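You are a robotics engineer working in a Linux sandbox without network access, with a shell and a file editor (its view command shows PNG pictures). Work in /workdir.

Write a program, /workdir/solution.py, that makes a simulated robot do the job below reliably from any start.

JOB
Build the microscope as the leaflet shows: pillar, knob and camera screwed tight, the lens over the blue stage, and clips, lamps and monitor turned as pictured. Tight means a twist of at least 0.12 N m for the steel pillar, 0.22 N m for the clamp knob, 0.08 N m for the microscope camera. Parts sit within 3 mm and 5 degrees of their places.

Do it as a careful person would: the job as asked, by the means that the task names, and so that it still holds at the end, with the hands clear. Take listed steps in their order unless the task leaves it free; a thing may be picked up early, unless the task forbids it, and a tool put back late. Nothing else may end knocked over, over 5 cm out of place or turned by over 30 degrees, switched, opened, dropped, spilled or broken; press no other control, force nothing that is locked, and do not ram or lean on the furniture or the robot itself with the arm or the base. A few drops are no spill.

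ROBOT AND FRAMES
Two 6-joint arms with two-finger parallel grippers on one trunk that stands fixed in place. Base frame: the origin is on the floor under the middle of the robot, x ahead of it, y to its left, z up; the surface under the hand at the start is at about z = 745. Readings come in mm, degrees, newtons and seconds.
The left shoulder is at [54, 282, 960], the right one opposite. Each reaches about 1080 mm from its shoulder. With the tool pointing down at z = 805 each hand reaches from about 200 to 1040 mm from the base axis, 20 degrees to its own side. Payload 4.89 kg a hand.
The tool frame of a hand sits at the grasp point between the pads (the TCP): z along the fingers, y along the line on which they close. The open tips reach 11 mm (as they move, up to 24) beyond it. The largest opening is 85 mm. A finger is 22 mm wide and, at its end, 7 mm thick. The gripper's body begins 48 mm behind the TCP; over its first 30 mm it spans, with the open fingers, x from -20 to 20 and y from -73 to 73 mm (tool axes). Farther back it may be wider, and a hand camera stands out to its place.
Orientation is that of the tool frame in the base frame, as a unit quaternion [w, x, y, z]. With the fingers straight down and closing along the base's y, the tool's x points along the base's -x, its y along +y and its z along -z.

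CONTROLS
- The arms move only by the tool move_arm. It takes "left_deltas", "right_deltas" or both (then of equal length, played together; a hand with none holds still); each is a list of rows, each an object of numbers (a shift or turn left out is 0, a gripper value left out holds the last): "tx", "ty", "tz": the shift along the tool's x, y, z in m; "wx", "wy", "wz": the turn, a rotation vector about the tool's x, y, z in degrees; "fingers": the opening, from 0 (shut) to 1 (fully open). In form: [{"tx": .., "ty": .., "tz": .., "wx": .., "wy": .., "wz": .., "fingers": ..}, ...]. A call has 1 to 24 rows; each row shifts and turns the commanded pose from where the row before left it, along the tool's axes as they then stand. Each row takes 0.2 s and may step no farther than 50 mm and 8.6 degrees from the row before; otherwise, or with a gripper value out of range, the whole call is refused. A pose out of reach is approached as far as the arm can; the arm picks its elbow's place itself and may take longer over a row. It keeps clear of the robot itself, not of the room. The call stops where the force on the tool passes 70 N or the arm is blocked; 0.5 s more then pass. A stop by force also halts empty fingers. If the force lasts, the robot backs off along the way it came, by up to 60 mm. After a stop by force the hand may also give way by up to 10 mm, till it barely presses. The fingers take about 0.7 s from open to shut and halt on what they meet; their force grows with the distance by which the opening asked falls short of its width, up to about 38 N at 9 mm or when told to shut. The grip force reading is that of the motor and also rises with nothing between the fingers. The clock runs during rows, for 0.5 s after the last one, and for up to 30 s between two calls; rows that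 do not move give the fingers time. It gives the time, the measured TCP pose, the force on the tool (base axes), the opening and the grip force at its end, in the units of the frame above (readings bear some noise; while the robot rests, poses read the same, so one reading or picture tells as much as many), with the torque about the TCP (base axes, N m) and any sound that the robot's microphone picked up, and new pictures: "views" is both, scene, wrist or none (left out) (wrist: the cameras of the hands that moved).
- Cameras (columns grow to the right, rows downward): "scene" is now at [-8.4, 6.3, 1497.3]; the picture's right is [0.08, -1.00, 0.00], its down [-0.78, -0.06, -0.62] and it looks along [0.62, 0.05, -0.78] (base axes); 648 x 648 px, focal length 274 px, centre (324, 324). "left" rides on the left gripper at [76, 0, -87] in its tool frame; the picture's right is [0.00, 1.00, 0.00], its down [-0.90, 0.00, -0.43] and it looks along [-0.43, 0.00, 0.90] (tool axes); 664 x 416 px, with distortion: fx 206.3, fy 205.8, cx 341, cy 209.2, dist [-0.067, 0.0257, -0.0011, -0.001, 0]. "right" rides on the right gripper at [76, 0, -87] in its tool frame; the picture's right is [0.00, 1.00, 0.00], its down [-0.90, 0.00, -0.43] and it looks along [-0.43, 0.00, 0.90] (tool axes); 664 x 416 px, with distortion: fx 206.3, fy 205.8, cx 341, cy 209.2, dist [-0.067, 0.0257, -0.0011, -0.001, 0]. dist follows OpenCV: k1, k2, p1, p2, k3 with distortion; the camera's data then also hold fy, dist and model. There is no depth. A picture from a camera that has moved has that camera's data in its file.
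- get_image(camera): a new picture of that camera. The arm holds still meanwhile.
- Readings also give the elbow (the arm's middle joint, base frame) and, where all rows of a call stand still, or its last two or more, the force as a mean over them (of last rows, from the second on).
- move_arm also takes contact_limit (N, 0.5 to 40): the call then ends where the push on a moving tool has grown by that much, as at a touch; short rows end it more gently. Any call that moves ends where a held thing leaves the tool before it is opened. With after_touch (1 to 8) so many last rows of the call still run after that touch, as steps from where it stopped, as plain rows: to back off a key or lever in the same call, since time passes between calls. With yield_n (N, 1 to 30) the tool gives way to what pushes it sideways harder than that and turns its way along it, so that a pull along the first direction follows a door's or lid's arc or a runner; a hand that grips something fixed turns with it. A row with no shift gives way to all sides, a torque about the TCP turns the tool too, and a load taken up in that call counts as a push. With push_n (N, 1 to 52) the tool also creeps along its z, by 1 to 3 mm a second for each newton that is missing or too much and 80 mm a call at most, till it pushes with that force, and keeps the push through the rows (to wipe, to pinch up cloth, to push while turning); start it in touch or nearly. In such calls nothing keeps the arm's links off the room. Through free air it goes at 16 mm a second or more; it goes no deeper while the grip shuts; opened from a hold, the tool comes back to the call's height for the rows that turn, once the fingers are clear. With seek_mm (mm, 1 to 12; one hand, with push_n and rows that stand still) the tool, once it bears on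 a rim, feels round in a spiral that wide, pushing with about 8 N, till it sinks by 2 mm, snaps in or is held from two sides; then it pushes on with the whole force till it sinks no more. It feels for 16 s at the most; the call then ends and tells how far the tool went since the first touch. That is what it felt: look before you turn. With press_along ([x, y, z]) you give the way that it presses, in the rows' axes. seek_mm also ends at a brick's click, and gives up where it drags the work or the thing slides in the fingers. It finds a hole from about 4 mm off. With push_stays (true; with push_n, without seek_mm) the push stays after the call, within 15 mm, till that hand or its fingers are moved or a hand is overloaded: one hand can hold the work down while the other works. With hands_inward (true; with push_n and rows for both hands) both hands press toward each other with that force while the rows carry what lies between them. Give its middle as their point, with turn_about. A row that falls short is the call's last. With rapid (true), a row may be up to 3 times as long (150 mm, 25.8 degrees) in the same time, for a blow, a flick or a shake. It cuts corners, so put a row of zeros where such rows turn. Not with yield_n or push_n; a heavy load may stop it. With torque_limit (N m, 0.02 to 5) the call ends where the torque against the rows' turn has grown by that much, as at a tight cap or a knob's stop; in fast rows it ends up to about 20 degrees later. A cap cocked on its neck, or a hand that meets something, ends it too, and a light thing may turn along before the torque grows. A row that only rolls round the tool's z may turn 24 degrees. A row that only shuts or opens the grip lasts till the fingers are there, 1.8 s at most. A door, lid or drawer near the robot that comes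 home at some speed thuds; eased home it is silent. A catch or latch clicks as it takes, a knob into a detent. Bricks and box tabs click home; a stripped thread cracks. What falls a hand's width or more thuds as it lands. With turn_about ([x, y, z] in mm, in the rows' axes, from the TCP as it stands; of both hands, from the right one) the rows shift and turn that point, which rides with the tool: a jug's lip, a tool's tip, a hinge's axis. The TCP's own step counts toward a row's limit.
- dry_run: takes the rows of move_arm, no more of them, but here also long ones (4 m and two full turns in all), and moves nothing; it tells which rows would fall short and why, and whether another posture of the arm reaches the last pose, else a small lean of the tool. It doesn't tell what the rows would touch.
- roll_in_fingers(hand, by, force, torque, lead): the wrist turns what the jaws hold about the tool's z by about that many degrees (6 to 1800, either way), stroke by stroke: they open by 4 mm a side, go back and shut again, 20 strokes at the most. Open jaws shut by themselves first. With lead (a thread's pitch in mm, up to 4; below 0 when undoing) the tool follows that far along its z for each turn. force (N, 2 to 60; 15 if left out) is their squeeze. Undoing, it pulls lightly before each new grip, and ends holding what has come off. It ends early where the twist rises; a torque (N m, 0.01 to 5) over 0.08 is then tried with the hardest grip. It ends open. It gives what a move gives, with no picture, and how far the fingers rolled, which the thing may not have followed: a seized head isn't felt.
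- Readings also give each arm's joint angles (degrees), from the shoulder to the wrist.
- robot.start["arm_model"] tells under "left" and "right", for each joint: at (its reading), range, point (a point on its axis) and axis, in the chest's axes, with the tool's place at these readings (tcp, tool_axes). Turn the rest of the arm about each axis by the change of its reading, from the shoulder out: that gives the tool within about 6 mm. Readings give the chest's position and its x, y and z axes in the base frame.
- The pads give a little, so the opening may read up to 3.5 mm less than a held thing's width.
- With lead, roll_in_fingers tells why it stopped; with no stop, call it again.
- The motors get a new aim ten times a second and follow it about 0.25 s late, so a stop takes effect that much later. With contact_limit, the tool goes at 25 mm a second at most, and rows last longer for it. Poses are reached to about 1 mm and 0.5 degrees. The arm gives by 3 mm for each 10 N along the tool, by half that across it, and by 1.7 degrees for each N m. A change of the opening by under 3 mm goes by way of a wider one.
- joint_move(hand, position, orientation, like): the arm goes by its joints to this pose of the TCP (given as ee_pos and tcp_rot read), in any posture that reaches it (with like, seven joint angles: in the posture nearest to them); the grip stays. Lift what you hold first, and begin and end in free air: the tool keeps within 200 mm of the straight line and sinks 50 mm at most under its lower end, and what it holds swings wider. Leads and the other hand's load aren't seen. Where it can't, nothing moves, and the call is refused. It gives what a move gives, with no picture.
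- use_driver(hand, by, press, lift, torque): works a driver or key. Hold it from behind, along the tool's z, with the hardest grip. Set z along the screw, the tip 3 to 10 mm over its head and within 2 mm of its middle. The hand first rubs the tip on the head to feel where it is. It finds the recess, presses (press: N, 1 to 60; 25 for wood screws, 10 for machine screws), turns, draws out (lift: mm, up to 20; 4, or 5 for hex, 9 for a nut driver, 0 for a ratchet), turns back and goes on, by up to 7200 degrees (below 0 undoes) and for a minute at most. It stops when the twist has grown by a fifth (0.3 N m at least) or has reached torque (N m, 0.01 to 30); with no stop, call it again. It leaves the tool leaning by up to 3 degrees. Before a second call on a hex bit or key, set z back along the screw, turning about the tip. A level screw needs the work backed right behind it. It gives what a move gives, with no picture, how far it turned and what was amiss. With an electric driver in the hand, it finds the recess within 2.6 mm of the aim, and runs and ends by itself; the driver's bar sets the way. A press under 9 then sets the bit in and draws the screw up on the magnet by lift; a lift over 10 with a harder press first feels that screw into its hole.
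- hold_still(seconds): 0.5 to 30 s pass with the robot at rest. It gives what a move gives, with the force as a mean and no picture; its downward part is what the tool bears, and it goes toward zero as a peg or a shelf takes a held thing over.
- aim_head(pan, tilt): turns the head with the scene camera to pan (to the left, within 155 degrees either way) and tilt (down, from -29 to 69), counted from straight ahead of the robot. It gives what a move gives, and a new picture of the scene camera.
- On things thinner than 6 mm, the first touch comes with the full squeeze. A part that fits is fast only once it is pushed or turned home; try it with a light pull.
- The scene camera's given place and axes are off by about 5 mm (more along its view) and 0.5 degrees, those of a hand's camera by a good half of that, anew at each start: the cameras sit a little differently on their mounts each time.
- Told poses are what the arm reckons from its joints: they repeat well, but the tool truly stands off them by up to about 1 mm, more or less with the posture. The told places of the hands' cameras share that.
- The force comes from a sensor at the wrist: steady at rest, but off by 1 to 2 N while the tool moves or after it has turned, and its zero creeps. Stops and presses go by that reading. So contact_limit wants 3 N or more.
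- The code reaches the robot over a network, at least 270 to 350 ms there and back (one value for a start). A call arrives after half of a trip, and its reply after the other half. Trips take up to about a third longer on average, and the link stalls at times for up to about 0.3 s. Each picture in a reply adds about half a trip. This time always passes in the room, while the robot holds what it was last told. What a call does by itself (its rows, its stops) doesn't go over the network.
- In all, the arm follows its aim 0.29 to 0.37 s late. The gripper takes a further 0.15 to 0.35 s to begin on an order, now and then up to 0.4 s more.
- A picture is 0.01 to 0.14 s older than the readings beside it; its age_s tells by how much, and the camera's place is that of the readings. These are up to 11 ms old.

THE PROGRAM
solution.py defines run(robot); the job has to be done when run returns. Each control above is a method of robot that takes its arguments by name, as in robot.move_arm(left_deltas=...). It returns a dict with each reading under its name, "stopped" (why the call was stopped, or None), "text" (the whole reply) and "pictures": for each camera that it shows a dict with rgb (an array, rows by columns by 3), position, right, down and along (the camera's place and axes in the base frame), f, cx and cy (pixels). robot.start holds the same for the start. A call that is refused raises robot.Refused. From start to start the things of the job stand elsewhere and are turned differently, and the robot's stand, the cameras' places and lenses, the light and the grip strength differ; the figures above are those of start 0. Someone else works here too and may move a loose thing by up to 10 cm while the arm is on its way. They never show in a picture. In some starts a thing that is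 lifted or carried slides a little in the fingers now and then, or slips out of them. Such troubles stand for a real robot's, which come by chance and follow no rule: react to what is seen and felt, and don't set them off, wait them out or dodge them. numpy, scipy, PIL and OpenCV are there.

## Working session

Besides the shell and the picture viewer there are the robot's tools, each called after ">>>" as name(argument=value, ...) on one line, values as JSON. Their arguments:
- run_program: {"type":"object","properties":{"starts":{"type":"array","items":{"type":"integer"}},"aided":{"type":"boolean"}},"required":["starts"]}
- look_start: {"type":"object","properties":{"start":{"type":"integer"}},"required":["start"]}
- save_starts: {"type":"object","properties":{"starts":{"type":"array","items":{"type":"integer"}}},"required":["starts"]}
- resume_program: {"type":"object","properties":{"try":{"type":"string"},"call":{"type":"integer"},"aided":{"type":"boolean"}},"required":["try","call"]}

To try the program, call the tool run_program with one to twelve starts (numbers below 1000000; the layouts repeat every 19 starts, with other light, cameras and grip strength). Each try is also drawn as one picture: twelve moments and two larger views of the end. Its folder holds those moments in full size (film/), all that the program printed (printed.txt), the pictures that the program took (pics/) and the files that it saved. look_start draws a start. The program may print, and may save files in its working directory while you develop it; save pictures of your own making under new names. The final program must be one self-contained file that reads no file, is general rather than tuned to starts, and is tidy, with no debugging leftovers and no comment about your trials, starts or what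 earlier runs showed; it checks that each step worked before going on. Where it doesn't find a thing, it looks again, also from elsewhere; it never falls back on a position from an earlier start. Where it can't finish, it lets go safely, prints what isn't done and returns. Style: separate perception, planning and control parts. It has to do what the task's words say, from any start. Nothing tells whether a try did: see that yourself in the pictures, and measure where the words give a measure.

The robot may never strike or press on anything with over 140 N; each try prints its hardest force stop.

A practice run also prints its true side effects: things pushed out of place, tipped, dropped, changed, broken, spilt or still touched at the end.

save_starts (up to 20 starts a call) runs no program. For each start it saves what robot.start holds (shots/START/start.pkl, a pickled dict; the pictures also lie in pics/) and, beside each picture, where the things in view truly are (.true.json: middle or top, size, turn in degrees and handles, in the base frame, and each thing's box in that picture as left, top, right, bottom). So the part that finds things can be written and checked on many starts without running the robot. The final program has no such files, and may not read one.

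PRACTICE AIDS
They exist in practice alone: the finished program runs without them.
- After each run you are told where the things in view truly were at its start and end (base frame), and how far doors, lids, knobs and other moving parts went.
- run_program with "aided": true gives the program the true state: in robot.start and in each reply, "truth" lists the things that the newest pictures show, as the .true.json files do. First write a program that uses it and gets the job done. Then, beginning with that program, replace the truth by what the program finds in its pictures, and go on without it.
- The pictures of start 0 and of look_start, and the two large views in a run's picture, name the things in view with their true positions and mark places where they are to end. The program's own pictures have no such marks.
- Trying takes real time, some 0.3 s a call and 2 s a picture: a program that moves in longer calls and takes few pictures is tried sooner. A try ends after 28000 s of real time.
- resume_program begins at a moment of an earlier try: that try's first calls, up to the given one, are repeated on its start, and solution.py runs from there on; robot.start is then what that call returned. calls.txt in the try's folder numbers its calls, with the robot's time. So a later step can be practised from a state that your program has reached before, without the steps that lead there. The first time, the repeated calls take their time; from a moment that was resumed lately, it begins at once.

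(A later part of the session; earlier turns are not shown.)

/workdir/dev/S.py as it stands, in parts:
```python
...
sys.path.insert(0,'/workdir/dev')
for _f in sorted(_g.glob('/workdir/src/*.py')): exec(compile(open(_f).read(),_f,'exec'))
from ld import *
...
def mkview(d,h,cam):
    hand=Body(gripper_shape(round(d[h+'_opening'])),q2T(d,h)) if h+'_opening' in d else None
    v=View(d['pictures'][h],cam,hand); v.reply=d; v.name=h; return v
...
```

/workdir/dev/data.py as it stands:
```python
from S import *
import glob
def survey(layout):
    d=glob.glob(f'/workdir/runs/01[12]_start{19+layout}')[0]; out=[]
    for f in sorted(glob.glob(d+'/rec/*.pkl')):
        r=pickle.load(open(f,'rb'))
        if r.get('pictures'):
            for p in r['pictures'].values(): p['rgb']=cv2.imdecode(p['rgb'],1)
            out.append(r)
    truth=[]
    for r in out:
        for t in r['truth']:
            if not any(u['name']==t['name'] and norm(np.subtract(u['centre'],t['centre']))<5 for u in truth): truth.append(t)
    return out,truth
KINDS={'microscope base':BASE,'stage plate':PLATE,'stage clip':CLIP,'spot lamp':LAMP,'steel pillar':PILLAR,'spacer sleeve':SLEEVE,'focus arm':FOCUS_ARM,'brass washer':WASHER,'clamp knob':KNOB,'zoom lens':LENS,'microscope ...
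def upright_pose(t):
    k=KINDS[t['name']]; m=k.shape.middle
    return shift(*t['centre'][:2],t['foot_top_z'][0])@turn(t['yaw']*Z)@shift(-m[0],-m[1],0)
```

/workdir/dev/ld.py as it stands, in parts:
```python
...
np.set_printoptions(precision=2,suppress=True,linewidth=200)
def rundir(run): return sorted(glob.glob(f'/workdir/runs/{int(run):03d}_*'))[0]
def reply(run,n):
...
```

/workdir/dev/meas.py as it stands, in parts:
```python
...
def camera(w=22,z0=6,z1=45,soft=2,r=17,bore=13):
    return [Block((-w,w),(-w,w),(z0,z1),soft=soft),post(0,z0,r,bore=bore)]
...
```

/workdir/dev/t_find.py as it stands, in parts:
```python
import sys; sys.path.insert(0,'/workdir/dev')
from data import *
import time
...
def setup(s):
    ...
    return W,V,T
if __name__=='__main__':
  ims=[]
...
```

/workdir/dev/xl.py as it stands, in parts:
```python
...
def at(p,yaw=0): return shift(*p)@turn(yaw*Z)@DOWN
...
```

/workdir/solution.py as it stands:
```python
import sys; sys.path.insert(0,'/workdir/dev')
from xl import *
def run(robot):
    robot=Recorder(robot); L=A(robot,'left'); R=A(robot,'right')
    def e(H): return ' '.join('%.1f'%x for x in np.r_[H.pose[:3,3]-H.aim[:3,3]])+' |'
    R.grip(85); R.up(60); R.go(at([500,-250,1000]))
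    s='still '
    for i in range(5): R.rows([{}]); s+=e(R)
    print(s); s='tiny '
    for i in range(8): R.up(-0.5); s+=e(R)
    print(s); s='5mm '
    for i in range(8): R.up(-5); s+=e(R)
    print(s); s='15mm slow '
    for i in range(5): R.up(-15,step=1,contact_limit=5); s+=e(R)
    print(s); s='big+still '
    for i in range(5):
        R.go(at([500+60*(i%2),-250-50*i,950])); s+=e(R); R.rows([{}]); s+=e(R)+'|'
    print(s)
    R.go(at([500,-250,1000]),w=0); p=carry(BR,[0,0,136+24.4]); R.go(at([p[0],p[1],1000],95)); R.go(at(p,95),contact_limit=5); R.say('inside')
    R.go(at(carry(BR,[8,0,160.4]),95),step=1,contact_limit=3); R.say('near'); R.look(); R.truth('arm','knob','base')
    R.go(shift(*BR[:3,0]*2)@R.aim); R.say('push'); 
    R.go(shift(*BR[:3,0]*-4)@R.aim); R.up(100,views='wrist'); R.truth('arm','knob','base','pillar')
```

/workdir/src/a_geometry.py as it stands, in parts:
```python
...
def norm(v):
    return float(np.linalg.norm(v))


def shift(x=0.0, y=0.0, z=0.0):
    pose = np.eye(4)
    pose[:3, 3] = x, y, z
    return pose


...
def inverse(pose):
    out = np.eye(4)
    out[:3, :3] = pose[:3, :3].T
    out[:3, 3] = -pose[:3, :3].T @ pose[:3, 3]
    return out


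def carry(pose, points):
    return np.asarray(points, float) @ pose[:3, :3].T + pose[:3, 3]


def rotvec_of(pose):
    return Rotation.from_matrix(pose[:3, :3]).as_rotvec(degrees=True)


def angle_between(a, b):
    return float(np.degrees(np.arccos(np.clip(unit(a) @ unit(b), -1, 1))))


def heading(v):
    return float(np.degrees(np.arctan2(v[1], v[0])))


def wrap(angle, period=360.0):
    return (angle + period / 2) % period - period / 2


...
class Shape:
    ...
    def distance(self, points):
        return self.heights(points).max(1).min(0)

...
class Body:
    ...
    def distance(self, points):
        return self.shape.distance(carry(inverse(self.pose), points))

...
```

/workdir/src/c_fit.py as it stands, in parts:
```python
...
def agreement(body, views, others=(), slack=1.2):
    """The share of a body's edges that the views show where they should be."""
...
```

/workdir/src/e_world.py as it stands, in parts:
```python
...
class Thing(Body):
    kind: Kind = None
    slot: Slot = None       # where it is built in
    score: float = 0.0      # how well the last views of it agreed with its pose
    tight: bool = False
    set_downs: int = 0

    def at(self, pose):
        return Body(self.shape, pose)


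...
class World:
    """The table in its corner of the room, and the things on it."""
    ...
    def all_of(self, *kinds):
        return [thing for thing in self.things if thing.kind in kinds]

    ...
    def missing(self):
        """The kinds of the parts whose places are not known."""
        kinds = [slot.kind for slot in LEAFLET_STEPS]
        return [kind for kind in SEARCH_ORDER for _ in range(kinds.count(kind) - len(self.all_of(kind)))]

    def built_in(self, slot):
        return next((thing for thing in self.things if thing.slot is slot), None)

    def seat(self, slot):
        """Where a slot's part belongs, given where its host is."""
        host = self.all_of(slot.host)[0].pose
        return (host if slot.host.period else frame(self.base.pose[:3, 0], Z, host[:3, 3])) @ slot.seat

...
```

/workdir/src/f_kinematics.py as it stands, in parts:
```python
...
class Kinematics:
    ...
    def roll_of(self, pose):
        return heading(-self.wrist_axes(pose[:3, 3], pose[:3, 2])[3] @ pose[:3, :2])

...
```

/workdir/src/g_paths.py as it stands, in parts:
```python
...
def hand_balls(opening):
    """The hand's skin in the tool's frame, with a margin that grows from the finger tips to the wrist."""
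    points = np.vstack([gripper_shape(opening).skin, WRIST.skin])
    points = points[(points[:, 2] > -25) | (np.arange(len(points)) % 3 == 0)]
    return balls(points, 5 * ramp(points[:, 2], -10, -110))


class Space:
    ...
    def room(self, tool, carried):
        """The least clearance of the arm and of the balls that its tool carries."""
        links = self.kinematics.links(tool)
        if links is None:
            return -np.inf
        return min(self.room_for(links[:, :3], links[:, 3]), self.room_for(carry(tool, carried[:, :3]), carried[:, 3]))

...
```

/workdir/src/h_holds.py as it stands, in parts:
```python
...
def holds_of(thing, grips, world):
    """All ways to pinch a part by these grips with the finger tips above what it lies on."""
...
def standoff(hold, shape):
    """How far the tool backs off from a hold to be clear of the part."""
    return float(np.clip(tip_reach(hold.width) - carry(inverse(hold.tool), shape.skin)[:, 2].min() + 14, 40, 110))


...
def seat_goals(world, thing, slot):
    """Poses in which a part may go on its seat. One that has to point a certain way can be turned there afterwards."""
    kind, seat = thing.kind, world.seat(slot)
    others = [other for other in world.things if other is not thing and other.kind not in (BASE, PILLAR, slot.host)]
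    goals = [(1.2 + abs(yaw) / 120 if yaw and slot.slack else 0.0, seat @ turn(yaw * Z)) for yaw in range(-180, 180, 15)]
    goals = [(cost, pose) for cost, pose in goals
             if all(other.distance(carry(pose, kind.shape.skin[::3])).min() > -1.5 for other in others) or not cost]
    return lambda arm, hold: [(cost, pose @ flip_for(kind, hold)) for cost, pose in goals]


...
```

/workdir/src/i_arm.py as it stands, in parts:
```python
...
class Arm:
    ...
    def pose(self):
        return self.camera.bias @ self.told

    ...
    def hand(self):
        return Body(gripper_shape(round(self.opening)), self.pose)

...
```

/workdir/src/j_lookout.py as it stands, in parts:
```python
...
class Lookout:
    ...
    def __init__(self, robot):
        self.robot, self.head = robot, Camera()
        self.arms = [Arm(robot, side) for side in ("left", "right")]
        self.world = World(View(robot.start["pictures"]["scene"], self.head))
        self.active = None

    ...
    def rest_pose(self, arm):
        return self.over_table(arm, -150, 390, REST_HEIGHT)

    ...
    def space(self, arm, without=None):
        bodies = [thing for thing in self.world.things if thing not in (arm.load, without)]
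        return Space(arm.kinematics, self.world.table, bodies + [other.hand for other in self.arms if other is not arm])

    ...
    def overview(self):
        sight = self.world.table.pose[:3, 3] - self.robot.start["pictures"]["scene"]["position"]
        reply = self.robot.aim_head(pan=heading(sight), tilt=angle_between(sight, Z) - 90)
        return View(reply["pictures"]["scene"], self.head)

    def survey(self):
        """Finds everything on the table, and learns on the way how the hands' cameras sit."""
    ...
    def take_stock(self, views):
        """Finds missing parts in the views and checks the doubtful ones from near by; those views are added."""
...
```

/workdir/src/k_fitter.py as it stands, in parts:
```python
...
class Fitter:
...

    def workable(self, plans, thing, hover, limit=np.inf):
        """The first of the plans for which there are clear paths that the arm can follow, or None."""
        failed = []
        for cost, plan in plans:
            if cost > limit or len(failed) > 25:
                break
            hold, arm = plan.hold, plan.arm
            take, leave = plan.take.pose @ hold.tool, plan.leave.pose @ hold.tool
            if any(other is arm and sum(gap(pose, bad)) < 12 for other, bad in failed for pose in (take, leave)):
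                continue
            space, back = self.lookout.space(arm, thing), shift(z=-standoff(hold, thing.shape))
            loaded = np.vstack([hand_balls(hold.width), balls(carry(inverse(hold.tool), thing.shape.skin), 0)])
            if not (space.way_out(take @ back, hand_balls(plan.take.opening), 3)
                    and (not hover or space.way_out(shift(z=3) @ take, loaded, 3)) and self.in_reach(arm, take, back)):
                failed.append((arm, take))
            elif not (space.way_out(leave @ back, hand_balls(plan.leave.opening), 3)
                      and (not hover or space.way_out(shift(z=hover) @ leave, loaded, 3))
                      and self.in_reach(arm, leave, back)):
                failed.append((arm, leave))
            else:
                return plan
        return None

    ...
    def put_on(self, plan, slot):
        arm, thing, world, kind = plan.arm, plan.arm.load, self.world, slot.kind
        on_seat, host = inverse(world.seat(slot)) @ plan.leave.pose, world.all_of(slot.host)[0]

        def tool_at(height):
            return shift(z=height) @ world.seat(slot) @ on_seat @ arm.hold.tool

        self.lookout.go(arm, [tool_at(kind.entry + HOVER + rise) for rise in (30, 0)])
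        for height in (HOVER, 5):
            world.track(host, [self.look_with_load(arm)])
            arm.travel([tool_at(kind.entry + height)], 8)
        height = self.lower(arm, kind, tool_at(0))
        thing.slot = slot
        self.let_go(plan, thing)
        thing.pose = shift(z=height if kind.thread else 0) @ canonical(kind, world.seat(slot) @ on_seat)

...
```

```bash
cd /workdir && head -5 runs/009*/calls.txt && cat > dev/wrap.py <<'E'


# ---- dev harness (appended by build.py --dev) ----
import sys as _sys, os as _os, pickle as _pk, time as _tm, traceback as _tb
_sys.path.insert(0,'/workdir/dev')
from rec import Recorder
np.set_printoptions(precision=1,suppress=True,linewidth=220)
_S={'robot':None,'truth':[], 'depth':0}
_named={n:v for n,v in list(globals().items()) if isinstance(v,Kind)}
_named.update({n+'.shape':v.shape for n,v in list(_named.items())}); _named.update({f'slot{i}':s for i,s in enumerate(LEAFLET_STEPS)})
_ids={id(v):n for n,v in _named.items()}
class _P(_pk.Pickler):
    def persistent_id(s,o):
        if o is _S['robot']: return 'robot'
        if isinstance(o,type) and globals().get(o.__name__) is o and o.__module__==Job.__module__: return 'class:'+o.__name__
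        if isinstance(o,View): return 'view'
        return _ids.get(id(o))
class _U(_pk.Unpickler):
    def persistent_load(s,n): return _S['robot'] if n=='robot' else None if n=='view' else globals()[n[6:]] if n.startswith('class:') else _named[n]
def _say(*a): print('%4d'%(_S['robot'].n-1),' '*_S['depth'],*a,flush=True)
def _d(a,b,axes=None):
    axes=shift(*a[:3,3]) if axes is None else axes
    m=inverse(axes)@b@inverse(a)@axes; return str(np.r_[m[:3,3],rotvec_of(m)]).replace('  ',' ').replace('  ',' ')
def _tr(th):
    T=[t for t in getattr(_S['robot'],'truth',[]) if t['name'].endswith(th.kind.name)]
    s=' %s sc%.2f tilt%.0f'%(th.kind.name,th.score,angle_between(th.pose[:3,2],Z))
    if not T: return s+' at %s'%th.middle
    t=min(T,key=lambda t:norm(th.middle-t['centre']))
    return s+' err%s truetilt%s'%(th.middle-t['centre'],t['tilt'])+(' dyaw%.1f'%wrap(heading(th.pose[:3,0])-t['yaw'],th.kind.period) if th.kind.period and t['tilt']<30 else '')
def _hook(owner,name,before=None,after=None):
    f=globals()[name] if owner is None else getattr(owner,name,None)
    if f is None: return
    def g(*a,**k):
        m=before(*a,**k) if before else None
        r=f(*a,**k)
        if after: after(m,r,*a,**k)
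        return r
    if owner is None: globals()[name]=g
    else: setattr(owner,name,g)
def _ck(job,slot,*a):
    if not isinstance(_S['robot'],Recorder): return
    _os.makedirs('ck',exist_ok=True); _P(open('ck/%04d.pkl'%(_S['robot'].n-1),'wb')).dump(job)
exec(open('/workdir/dev/hooks.py').read())
def _resume(robot,path):
    job=_U(open(path,'rb')).load(); job.lookout.survey=lambda: job.lookout.__dict__.pop('survey'); job.do(); return job
_run=run
def run(robot):
    _S['robot']=robot=Recorder(robot); t0=_tm.time(); cv2.setNumThreads(1)
    try:
        if robot.start['clock']>1:
            path=open('/workdir/dev/resume.txt').read().strip(); robot.n=int(path[-8:-4])+1; _resume(robot,path)
        else: _run(robot)
    except Exception: print(_tb.format_exc()[-1500:])
    import resource
    print('END calls %d pictures %d real %.0f cpu %.0f mem %d'%(robot.n,robot.pics,_tm.time()-t0,_tm.process_time(),resource.getrusage(0).ru_maxrss/1000))
E
cat > dev/hooks.py <<'E'
_log=open('trace.txt','w') if _os.path.basename(_os.getcwd())!='workdir' else _sys.stdout
_print=print
def _say(*a): _print('%4d'%(_S['robot'].n-1),*a,file=_log,flush=True)
def print(*a,**k):
    _print(*a,**k)
    if _log is not _sys.stdout: _say('!!',*a)
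def _plan(p): return 'none' if not p else '%s lean%.0f w%d cont%.0f costs %.1f %.1f %.1f open %d %d'%(p.arm.side,p.hold.lean,p.hold.width,p.hold.contact,p.hold.cost,p.take.cost,p.leave.cost,p.take.opening,p.leave.opening)
_hook(Job,'advance',lambda j,s,*a:(_ck(j,s),_say('== ',s.kind.name,'cpu%.0f'%_tm.process_time()) if not j.world.built_in(s) else None))
_hook(World,'take_stock',None,lambda m,r,w,*a:_say('stock',*[_tr(t)+';' for t in r if len(r)<5 or t.score<0.45],'missing',[k.name for k in w.missing()]))
_hook(None,'calibrate',None,lambda m,r,v,b:_say('calib',_d(np.eye(4),v[0].camera.offset),r[:3,3],'%.1f'%heading(r[:3,0])))
_hook(Lookout,'examine',lambda l,t,*a:t.pose,lambda m,r,l,t,*a:_say('examine',_tr(t)))
_hook(World,'confirm',lambda w,t,v:t.pose,lambda m,r,w,t,v:_say('confirm',_tr(t),_d(m,t.pose)))
_hook(World,'track',lambda w,t,v:t.pose,lambda m,r,w,t,v:_say('  track',t.kind.name,'%.2f'%t.score,_d(m,t.pose)) if _sys._getframe(2).f_code.co_name not in('track','track_seated') else None)
_hook(World,'track_seated',None,lambda m,r,w,t,v:_say('seated',_tr(t),'off seat',_d(w.seat(t.slot),t.pose)))
_hook(None,'pose_in_hand',None,lambda m,r,l,v:_say('  in hand %.2f'%agreement(l.at(r),[v]),_d(l.pose,r,v.hand.pose@shift(z=10))))
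_hook(Fitter,'workable',lambda *a:_tm.process_time(),lambda m,r,*a:_say('plan',_plan(r),'%.1fs'%(_tm.process_time()-m)))
_hook(Fitter,'lower',lambda f,arm,*a:arm.force,lambda m,r,f,arm,*a:_say('lowered %.1f'%r,'force',arm.force-m))
_hook(Fitter,'swivel',lambda f,t,a,*x:_say('swivel %.1f'%a))
_hook(Fitter,'set_down',lambda *a:_say('set down'))
_hook(Arm,'pinch',lambda a,w:a.force,lambda m,r,a,w:_say('pinch',w,a.opening,a.force-m))
_hook(Arm,'creep',lambda a,*x:a.force,lambda m,r,a,g,*x:None if r else _say('  touch %.1f short'%gap(a.pose,g)[0],a.force-m))
_hook(Arm,'seek',lambda a,*x:a.pose,lambda m,r,a,*x:_say('  SEEK',(a.pose-m)[:3,3]))
_hook(Arm,'roll',lambda a,*x:a.pose,lambda m,r,a,*x:_say('roll',r,_S['robot'].last.get('fingers rolled'),(a.pose-m)[:3,3]))
_hook(Arm,'press_and_twist',None,lambda m,r,a,*x:_say('twist',r))
E
cat > dev/rec.py <<'E'
import pickle as _pk, os as _os, cv2
class Recorder:
    """dev only: saves every reply"""
    def __init__(s,robot):
        s._r=robot; s.start=robot.start; s.Refused=robot.Refused; s.n=0; s.pics=0; s.truth=[]
        _os.makedirs('rec',exist_ok=True); s._log=open('replies.txt','w'); s._save('start',{},robot.start)
    def _save(s,name,kw,r):
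        d=dict(r); d['call']=(name,kw); s.last=r
        if d.get('pictures'):
            s.pics+=1; s.truth=r.get('truth') or []
            for c,p in d['pictures'].items(): p['tag']=s.n
            d['pictures']={c:dict(p,rgb=cv2.imencode('.png',p['rgb'])[1]) for c,p in d['pictures'].items()}
        _pk.dump(d,open(f'rec/{s.n:04d}.pkl','wb'))
        k={a:(b if not a.endswith('deltas') else f'{len(b)} rows') for a,b in kw.items()}
        s._log.write(f'#### {s.n} {name} {k}\n{r.get("text")}\n'); s._log.flush()
        s.n+=1
    def __getattr__(s,name):
        f=getattr(s._r,name)
        def g(**kw):
            try: r=f(**kw)
            except s.Refused as e:
                s._save(name,kw,dict(text='REFUSED '+str(e),refused=str(e))); raise
            s._save(name,kw,r); return r
        return g
class Done(BaseException): pass
class Replay:
    class Refused(Exception): pass
    def __init__(s,folder,n=0,end=1e9):
        s.folder=folder; s.truth=[]; s.end=end; s.start=s.load(0); s.n=n+1; s.pics=0
    def load(s,n):
        f=f'{s.folder}/rec/{n:04d}.pkl'
        if n>s.end or not _os.path.exists(f): raise Done('end of record')
        d=_pk.load(open(f,'rb')); s.last=d
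        for p in (d.get('pictures') or {}).values(): p['rgb']=cv2.imdecode(p['rgb'],1); s.truth=d.get('truth') or []
        return d
    def __getattr__(s,name):
        def g(**kw):
            d=s.load(s.n); s.n+=1
            if d['call'][0]!=name or set(d['call'][1])!=set(kw): raise Done(f'diverged at {s.n-1}')
            return d
        return g
E
cat > dev/replay.py <<'E'
# python3 dev/replay.py RUN FROM [TO]
import sys; sys.path.insert(0,'/workdir/dev')
exec(open('/workdir/dev/S.py').read()); exec(compile(open('/workdir/dev/wrap.py').read(),'wrap.py','exec'))
from rec import Replay, Done
def folder(run): return sorted(glob.glob('/workdir/runs/'+(f'{int(run):03d}_*' if '_' not in str(run) else '%03d_start%s'%(int(run.split('_')[0]),run.split('_')[1]))))[0]
def checkpoint(run,n):
    _S['robot']=Replay(folder(run)); f=[f for f in sorted(glob.glob(folder(run)+'/ck/*.pkl')) if int(f[-8:-4])<=n][-1]
    return _U(open(f,'rb')).load()
def view_at(run,n,job):
    d=Replay(folder(run)).load(n); h=next(iter(d['pictures'])); v=mkview(d,h,{a.side:a.camera for a in job.lookout.arms}.get(h,job.lookout.head)); v.floors=job.world.floors; return v
def replay(run,n,end=1e9):
    _S['robot']=r=Replay(folder(run),n,end)
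    try: _resume(r,f'{folder(run)}/ck/{n:04d}.pkl') if n else _run(r)
    except Done as e: print(e)
if __name__=='__main__': replay(sys.argv[1],*map(int,sys.argv[2:]))
E
cat > build.py <<'E'
import glob,sys
s=''.join(open(f).read() for f in sorted(glob.glob('/workdir/src/*.py')))
if '--dev' in sys.argv: s+=open('/workdir/dev/wrap.py').read().replace("exec(open('/workdir/dev/hooks.py').read())",open('/workdir/dev/hooks.py').read())
for a in sys.argv[1:]:
    if a.endswith('.py'): s+=open(a).read()
compile(s,'solution.py','exec'); open('/workdir/solution.py','w').write(s); print(s.count('\n'),'lines')
E
sed -i 's/sight = self.world.table.pose\[:3, 3\] - self.robot.start\["pictures"\]\["scene"\]\["position"\]/sight = self.world.table.pose[:3, 3] - self.head_place/; s/        self.active = None/        self.head_place = np.array(robot.start["pictures"]["scene"]["position"])\n        self.active = None/' src/j_lookout.py
cat > dev/t_plan.py <<'E'
# offline planner test on the survey data: pretends that every move works
import sys; sys.path.insert(0,'/workdir/dev')
exec(open('/workdir/dev/replay.py').read().split("if __name__")[0])
exec(open('/workdir/dev/data.py').read().replace('from S import *',''))
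exec(open('/workdir/dev/t_find.py').read().replace('from data import *','').split("if __name__")[0])
import os
class Fake:
    n=1
    def dry_run(s,**k): return {'text':''}
def world_of(s):
    f=f'/tmp/world{s}.pkl'
    if not os.path.exists(f):
        W,V,T=setup(s); W.take_stock(V); _P(open(f,'wb')).dump(W)
    return _U(open(f,'rb')).load()
out=[]
def _say(*a): pass
def travel(a,corners,step=35):
    a.aim=a.told=corners[-1]
    if a.load: a.load.pose=a.pose@inverse(a.hold.tool)
Arm.travel=travel
def setf(a,*o): a.opening=o[-1]
Arm.set_fingers=setf
def pinch(a,w): a.opening=w; return True
Arm.pinch=pinch; Arm.creep=lambda a,g,*x:travel(a,[g]) or True; Arm.follow=lambda a,p,**k:travel(a,p) or True; Arm.roll=lambda *a:True
class FV:
    def __init__(s,a): s.eye=carry(a.pose,HAND_CAMERA); s.camera=a.camera
Arm.picture=lambda a,f:FV(a)
def ok(w,t,v): t.score=0.7
World.recognise=World.confirm=World.track=World.track_seated=ok; World.gone_from=lambda *a:[]
pose_in_hand=lambda l,v:l.pose
_hook(Fitter,'workable',lambda *a:time.process_time(),lambda m,p,f,pl,t,*a:out.append('%s:%s'%(t.kind.name.split()[-1][:3],'NONE' if not p else '%s%d/%.1f'%(p.arm.side[0],round(p.hold.lean),p.hold.cost+p.take.cost+p.leave.cost))+('(%.0fs)'%(time.process_time()-m) if time.process_time()-m>2 else '')))
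_hook(Fitter,'swivel',lambda f,t,a,*x:out.append('T%d'%a)); _hook(Fitter,'set_down',lambda *a:out.append('DOWN'))
for s in map(int,sys.argv[1:]):
    r=_S['robot']=Fake(); r.start=survey(s)[0][0]; out.clear(); W=world_of(s); t0=time.process_time()
    job=Job(r); job.world=job.lookout.world=job.fitter.world=W
    job.lookout.survey=lambda:[travel(a,[job.lookout.rest_pose(a)]) for a in job.lookout.arms]
    def rec(m): raise m
    job.recover=rec
    try: job.do()
    except Mishap as e: out.append('MISHAP '+_tb.format_exc().split('\n')[-9 if 'path' in str(e) else -2])
    print(s,' '.join(out),'%.0fs'%(time.process_time()-t0),flush=True)
E
export OMP_NUM_THREADS=1 OPENBLAS_NUM_THREADS=1; timeout 500 python3 dev/t_plan.py 12 2>&1 | tail -20
```

```text
1 5.2 s move_arm
2 9.4 s move_arm
3 10.7 s move_arm
4 14.5 s move_arm
5 15.7 s move_arm
Traceback (most recent call last):
  File "/workdir/dev/t_plan.py", line 34, in <module>
    r=_S['robot']=Fake(); r.start=survey(s)[0][0]; out.clear(); W=world_of(s); t0=time.process_time()
                                                                  ~~~~~~~~^^^
  File "/workdir/dev/t_plan.py", line 13, in world_of
    W,V,T=setup(s); W.take_stock(V); _P(open(f,'wb')).dump(W)
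                    ~~~~~~~~~~~~^^^
  File "wrap.py", line 35, in g
    job=Job(r); job.world=job.lookout.world=job.fitter.world=W
          ^^^^^^^^^
  File "/workdir/src/e_world.py", line 231, in take_stock
    thing = self.find(kind, evidence, refuted)
  File "/workdir/src/e_world.py", line 220, in find
    if tried[-1].score > CERTAIN + 0.05:
       ^^^^^^^^^^^^^^^
AttributeError: 'NoneType' object has no attribute 'score'
```

```bash
cd /workdir && sed -i 's/^out=\[\]/out=[]\ndef _say(*a): pass\n_S["robot"]=Fake()\nfor s in map(int,sys.argv[1:]): world_of(s)/' dev/t_plan.py; export OMP_NUM_THREADS=1 OPENBLAS_NUM_THREADS=1; timeout 500 python3 dev/t_plan.py 12 2>&1 | tail -20
```

```text
Not done: the stage plate is not in its place.
Not done: the stage clip is not in its place.
Not done: the stage clip is not in its place.
Not done: the spot lamp is not in its place.
Not done: the spot lamp is not in its place.
Not done: the steel pillar is not in its place.
Not done: the spacer sleeve is not in its place.
Not done: the focus arm is not in its place.
Not done: the brass washer is not in its place.
Not done: the clamp knob is not in its place.
Not done: the zoom lens is not in its place.
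Not done: the microscope camera is not in its place.
Not done: the small monitor is not in its place.
12 pla:NONE pla:l0/0.8 DOWN pla:NONE pla:l0/0.8 DOWN pla:NONE pla:l0/0.8 DOWN pla:NONE pla:l0/0.8 DOWN pla:NONE pla:l0/0.8 DOWN pla:NONE pla:l0/0.8 DOWN pla:NONE pla:l0/0.8 DOWN pla:NONE pla:l0/0.8 DOWN pla:NONE pla:l0/0.8 DOWN pla:NONE pla:l0/0.8 DOWN pla:NONE pla:l0/0.8 DOWN pla:NONE pla:l0/0.8 DOWN 12s
```

```bash
cd /workdir && python3 - <<'E'
p='/workdir/src/h_holds.py'; s=open(p).read()
s=s.replace("kind, seat = thing.kind, world.seat(slot)","kind, seat = thing.kind, shift(z=slot.kind.proud) @ world.seat(slot)")
open(p,'w').write(s)
p='/workdir/src/k_fitter.py'; s=open(p).read()
s=s.replace("on_seat, host = inverse(world.seat(slot)) @ plan.leave.pose, world.all_of(slot.host)[0]","on_seat = inverse(shift(z=kind.proud) @ world.seat(slot)) @ plan.leave.pose\n        host = world.all_of(slot.host)[0]")
open(p,'w').write(s)
E
cat > dev/plan_all.sh <<'E'
cd /workdir; export OMP_NUM_THREADS=1 OPENBLAS_NUM_THREADS=1; (python3 dev/t_plan.py 0 1 2 3 4 5 6 7 8 9 > /tmp/o1 2>&1 &  python3 dev/t_plan.py 10 11 12 13 14 15 16 17 18 >/tmp/o2 2>&1; wait); cat /tmp/o1 /tmp/o2 | grep -v "Not done" | cut -c1-330
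E
export OMP_NUM_THREADS=1 OPENBLAS_NUM_THREADS=1; timeout 500 python3 dev/t_plan.py 12 2>&1 | grep -v "Not done"| tail -20 | cut -c1-400
```

```text
12 pla:l0/0.8 cli:l0/0.2 cli:l0/0.2 lam:l45/1.4 lam:NONE lam:l90/1.5 DOWN lam:NONE lam:l90/0.5 DOWN lam:NONE lam:l90/0.5 DOWN lam:NONE lam:l90/0.5 DOWN lam:NONE lam:l90/0.5 DOWN lam:NONE lam:l90/0.5 DOWN lam:NONE lam:l90/0.5 DOWN lam:NONE lam:l90/0.5 DOWN lam:NONE lam:l90/0.5 DOWN lam:NONE lam:l90/0.5 DOWN lam:NONE lam:l90/0.5 DOWN lam:NONE lam:l90/0.5 DOWN 11s
```

```bash
cd /workdir && cat > /tmp/t3.py <<'E'
import sys; sys.argv=['x']
exec(open('/workdir/dev/t_plan.py').read())
s=12; r=_S['robot']=Fake(); r.start=survey(s)[0][0]; W=world_of(s); job=Job(r); job.world=job.lookout.world=job.fitter.world=W
[travel(a,[job.lookout.rest_pose(a)]) for a in job.lookout.arms]
for t in W.all_of(LAMP):
    print(t.middle,t.pose[:3,2],t.pose[:3,0])
    H=sorted([h for h in holds_of(t,LAMP.grips[:1],W) if h.lean<66],key=lambda h:h.cost)[:14]
    arm=job.lookout.arms[0]; sp=job.lookout.space(arm,t)
    for h in H:
        tool=t.pose@h.tool
        print('%d %.2f c%.0f roll%.0f'%(h.lean,h.cost,h.contact,sp.kinematics.roll_of(tool)),np.array([sp.room(tool,hand_balls(w)) for w in (16,28)]),np.array([t.distance(carry(tool@shift(z=-b),hand_balls(w)[:,:3])).min() for w in (16,28) for b in (0,12,25,standoff(h,t.shape))]),standoff(h,t.shape))
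E
python3 /tmp/t3.py
```

```text
[346.5 467.4 752.9] [ 0.5 -0.8 -0. ] [ 0.8  0.5 -0. ]
59 0.88 c13 roll110 [1.  1.5] [ 0.2  0.9  8.1 17.4  3.1  4.  10.5 16.3] 52.88050020392162
59 0.88 c13 roll-70 [1.  1.5] [ 0.2  0.9  8.1 17.4  3.1  4.  10.5 16.3] 52.88050020392163
59 1.09 c12 roll111 [1.  1.5] [ 0.2  1.3  9.3 16.8  3.6  4.3 11.3 15.6] 51.38048836700166
59 1.09 c12 roll-69 [1.  1.5] [ 0.2  1.3  9.3 16.8  3.6  4.3 11.3 15.6] 51.38048836700167
59 1.24 c13 roll109 [1.  1.5] [ 0.2  0.9  7.  18.1  4.4  3.2  9.  18.3] 54.88051598648167
59 1.24 c13 roll-71 [1.  1.5] [ 0.2  0.9  7.  18.1  4.4  3.2  9.  18.3] 54.880515986481676
45 1.40 c12 roll125 [0.5 0.5] [ 0.2  0.6  8.  21.4  3.8  4.2 10.3 18.3] 63.715493821697095
44 1.40 c12 roll-55 [1.  1.4] [ 0.2  0.6  8.  21.4  3.8  4.2 10.3 18.3] 63.7154938216971
29 1.50 c13 roll142 [-17. -17.] [ 0.2  0.6  6.7 20.5  1.1  2.6  6.4 18.8] 71.73562663992725
29 1.50 c13 roll-38 [-2.9 -2.9] [ 0.2  0.6  6.7 20.5  1.1  2.6  6.4 18.8] 71.73562663992729
29 1.68 c14 roll141 [-17. -17.] [ 0.2  0.2  6.1 21.2  2.3  3.2  6.3 19.5] 75.1997373671303
29 1.68 c14 roll-39 [-2.9 -2.9] [ 0.2  0.2  6.1 21.2  2.3  3.2  6.3 19.5] 75.19973736713035
45 1.70 c10 roll126 [1.  1.4] [ 0.2  1.4  9.8 20.8  3.9  5.2 10.2 17.7] 61.5941638133327
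44 1.70 c10 roll-54 [1.  1.4] [ 0.2  1.4  9.8 20.8  3.9  5.2 10.2 17.7] 61.594163813332706
[431.  444.3 759.6] [ 0.1  1.  -0.3] [-1.   0.1  0.2]
59 1.05 c22 roll-147 [-7.7 -7.7] [ 0.   0.   5.2 16.   3.8  2.9  7.8 16.8] 61.62323841929811
59 1.05 c22 roll33 [-7.7 -7.7] [ 0.   0.   5.2 16.   3.8  2.9  7.8 16.8] 61.6232384192981
59 1.17 c20 roll-147 [-9.9 -9.9] [ 0.   0.   6.2 14.3  3.6  3.7  8.6 15.1] 60.12323841929802
59 1.17 c20 roll33 [-9.9 -9.9] [ 0.   0.   6.2 14.3  3.6  3.7  8.6 15.1] 60.123238419298005
59 1.29 c16 roll-147 [-12.1 -12.1] [ 0.   0.5  7.2 13.4  3.4  4.5  9.8 14.2] 58.62323841929802
59 1.29 c16 roll33 [-12.1 -12.1] [ 0.   0.5  7.2 13.4  3.4  4.5  9.8 14.2] 58.62323841929801
59 1.41 c22 roll-146 [-5. -5.] [-0.   0.1  4.5 16.3  3.6  3.1  7.4 18.7] 62.415053705028896
59 1.41 c22 roll34 [-5. -5.] [-0.   0.1  4.5 16.3  3.6  3.1  7.4 18.7] 62.41505370502888
44 1.44 c19 roll-158 [-54.4 -54.4] [-0.   0.1  6.1 14.7  2.1  3.3  7.3 12. ] 70.87382455434755
45 1.44 c19 roll22 [-54.4 -54.4] [-0.   0.1  6.1 14.7  2.1  3.3  7.3 12. ] 70.87382455434752
44 1.56 c16 roll-158 [-56.8 -56.8] [-0.   0.5  6.7 14.6  0.   3.7  7.4 11.9] 68.75250421078782
45 1.56 c16 roll22 [-56.8 -56.8] [-0.   0.5  6.7 14.6  0.   3.7  7.4 11.9] 68.7525042107878
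59 1.73 c18 roll-157 [0.5 0.6] [-0.7 -0.1  6.8 20.2  3.1  2.9  8.8 22.1] 62.8968217599339
59 1.73 c18 roll-138 [-21.6 -21.6] [-0.7 -0.1  6.9 17.2  3.1  2.9  8.7 15.7] 54.47612615691332
```

```bash
cd /workdir && ls && wc -l src/*.py dev/*.py && cat build.py
```

```text
build.py
dev
pics
runs
shots
solution.py
src
start0
tab.py
   295 src/a_geometry.py
   196 src/b_kit.py
   212 src/c_fit.py
   173 src/d_search.py
   332 src/e_world.py
    72 src/f_kinematics.py
   100 src/g_paths.py
   198 src/h_holds.py
   151 src/i_arm.py
   152 src/j_lookout.py
   239 src/k_fitter.py
    91 src/l_job.py
    31 dev/S.py
    44 dev/ba.py
    18 dev/data.py
    14 dev/e1.py
    30 dev/e2.py
    33 dev/e3.py
    24 dev/hooks.py
     9 dev/ld.py
    40 dev/lib0.py
    64 dev/meas.py
    19 dev/mont.py
    41 dev/rec.py
    15 dev/replay.py
    33 dev/t_find.py
    44 dev/t_plan.py
    11 dev/tb.py
    42 dev/vw.py
    55 dev/wrap.py
    49 dev/xl.py
  2827 total
import glob,sys
s=''.join(open(f).read() for f in sorted(glob.glob('/workdir/src/*.py')))
if '--dev' in sys.argv: s+=open('/workdir/dev/wrap.py').read().replace("exec(open('/workdir/dev/hooks.py').read())",open('/workdir/dev/hooks.py').read())
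for a in sys.argv[1:]:
    if a.endswith('.py'): s+=open(a).read()
compile(s,'solution.py','exec'); open('/workdir/solution.py','w').write(s); print(s.count('\n'),'lines')
```

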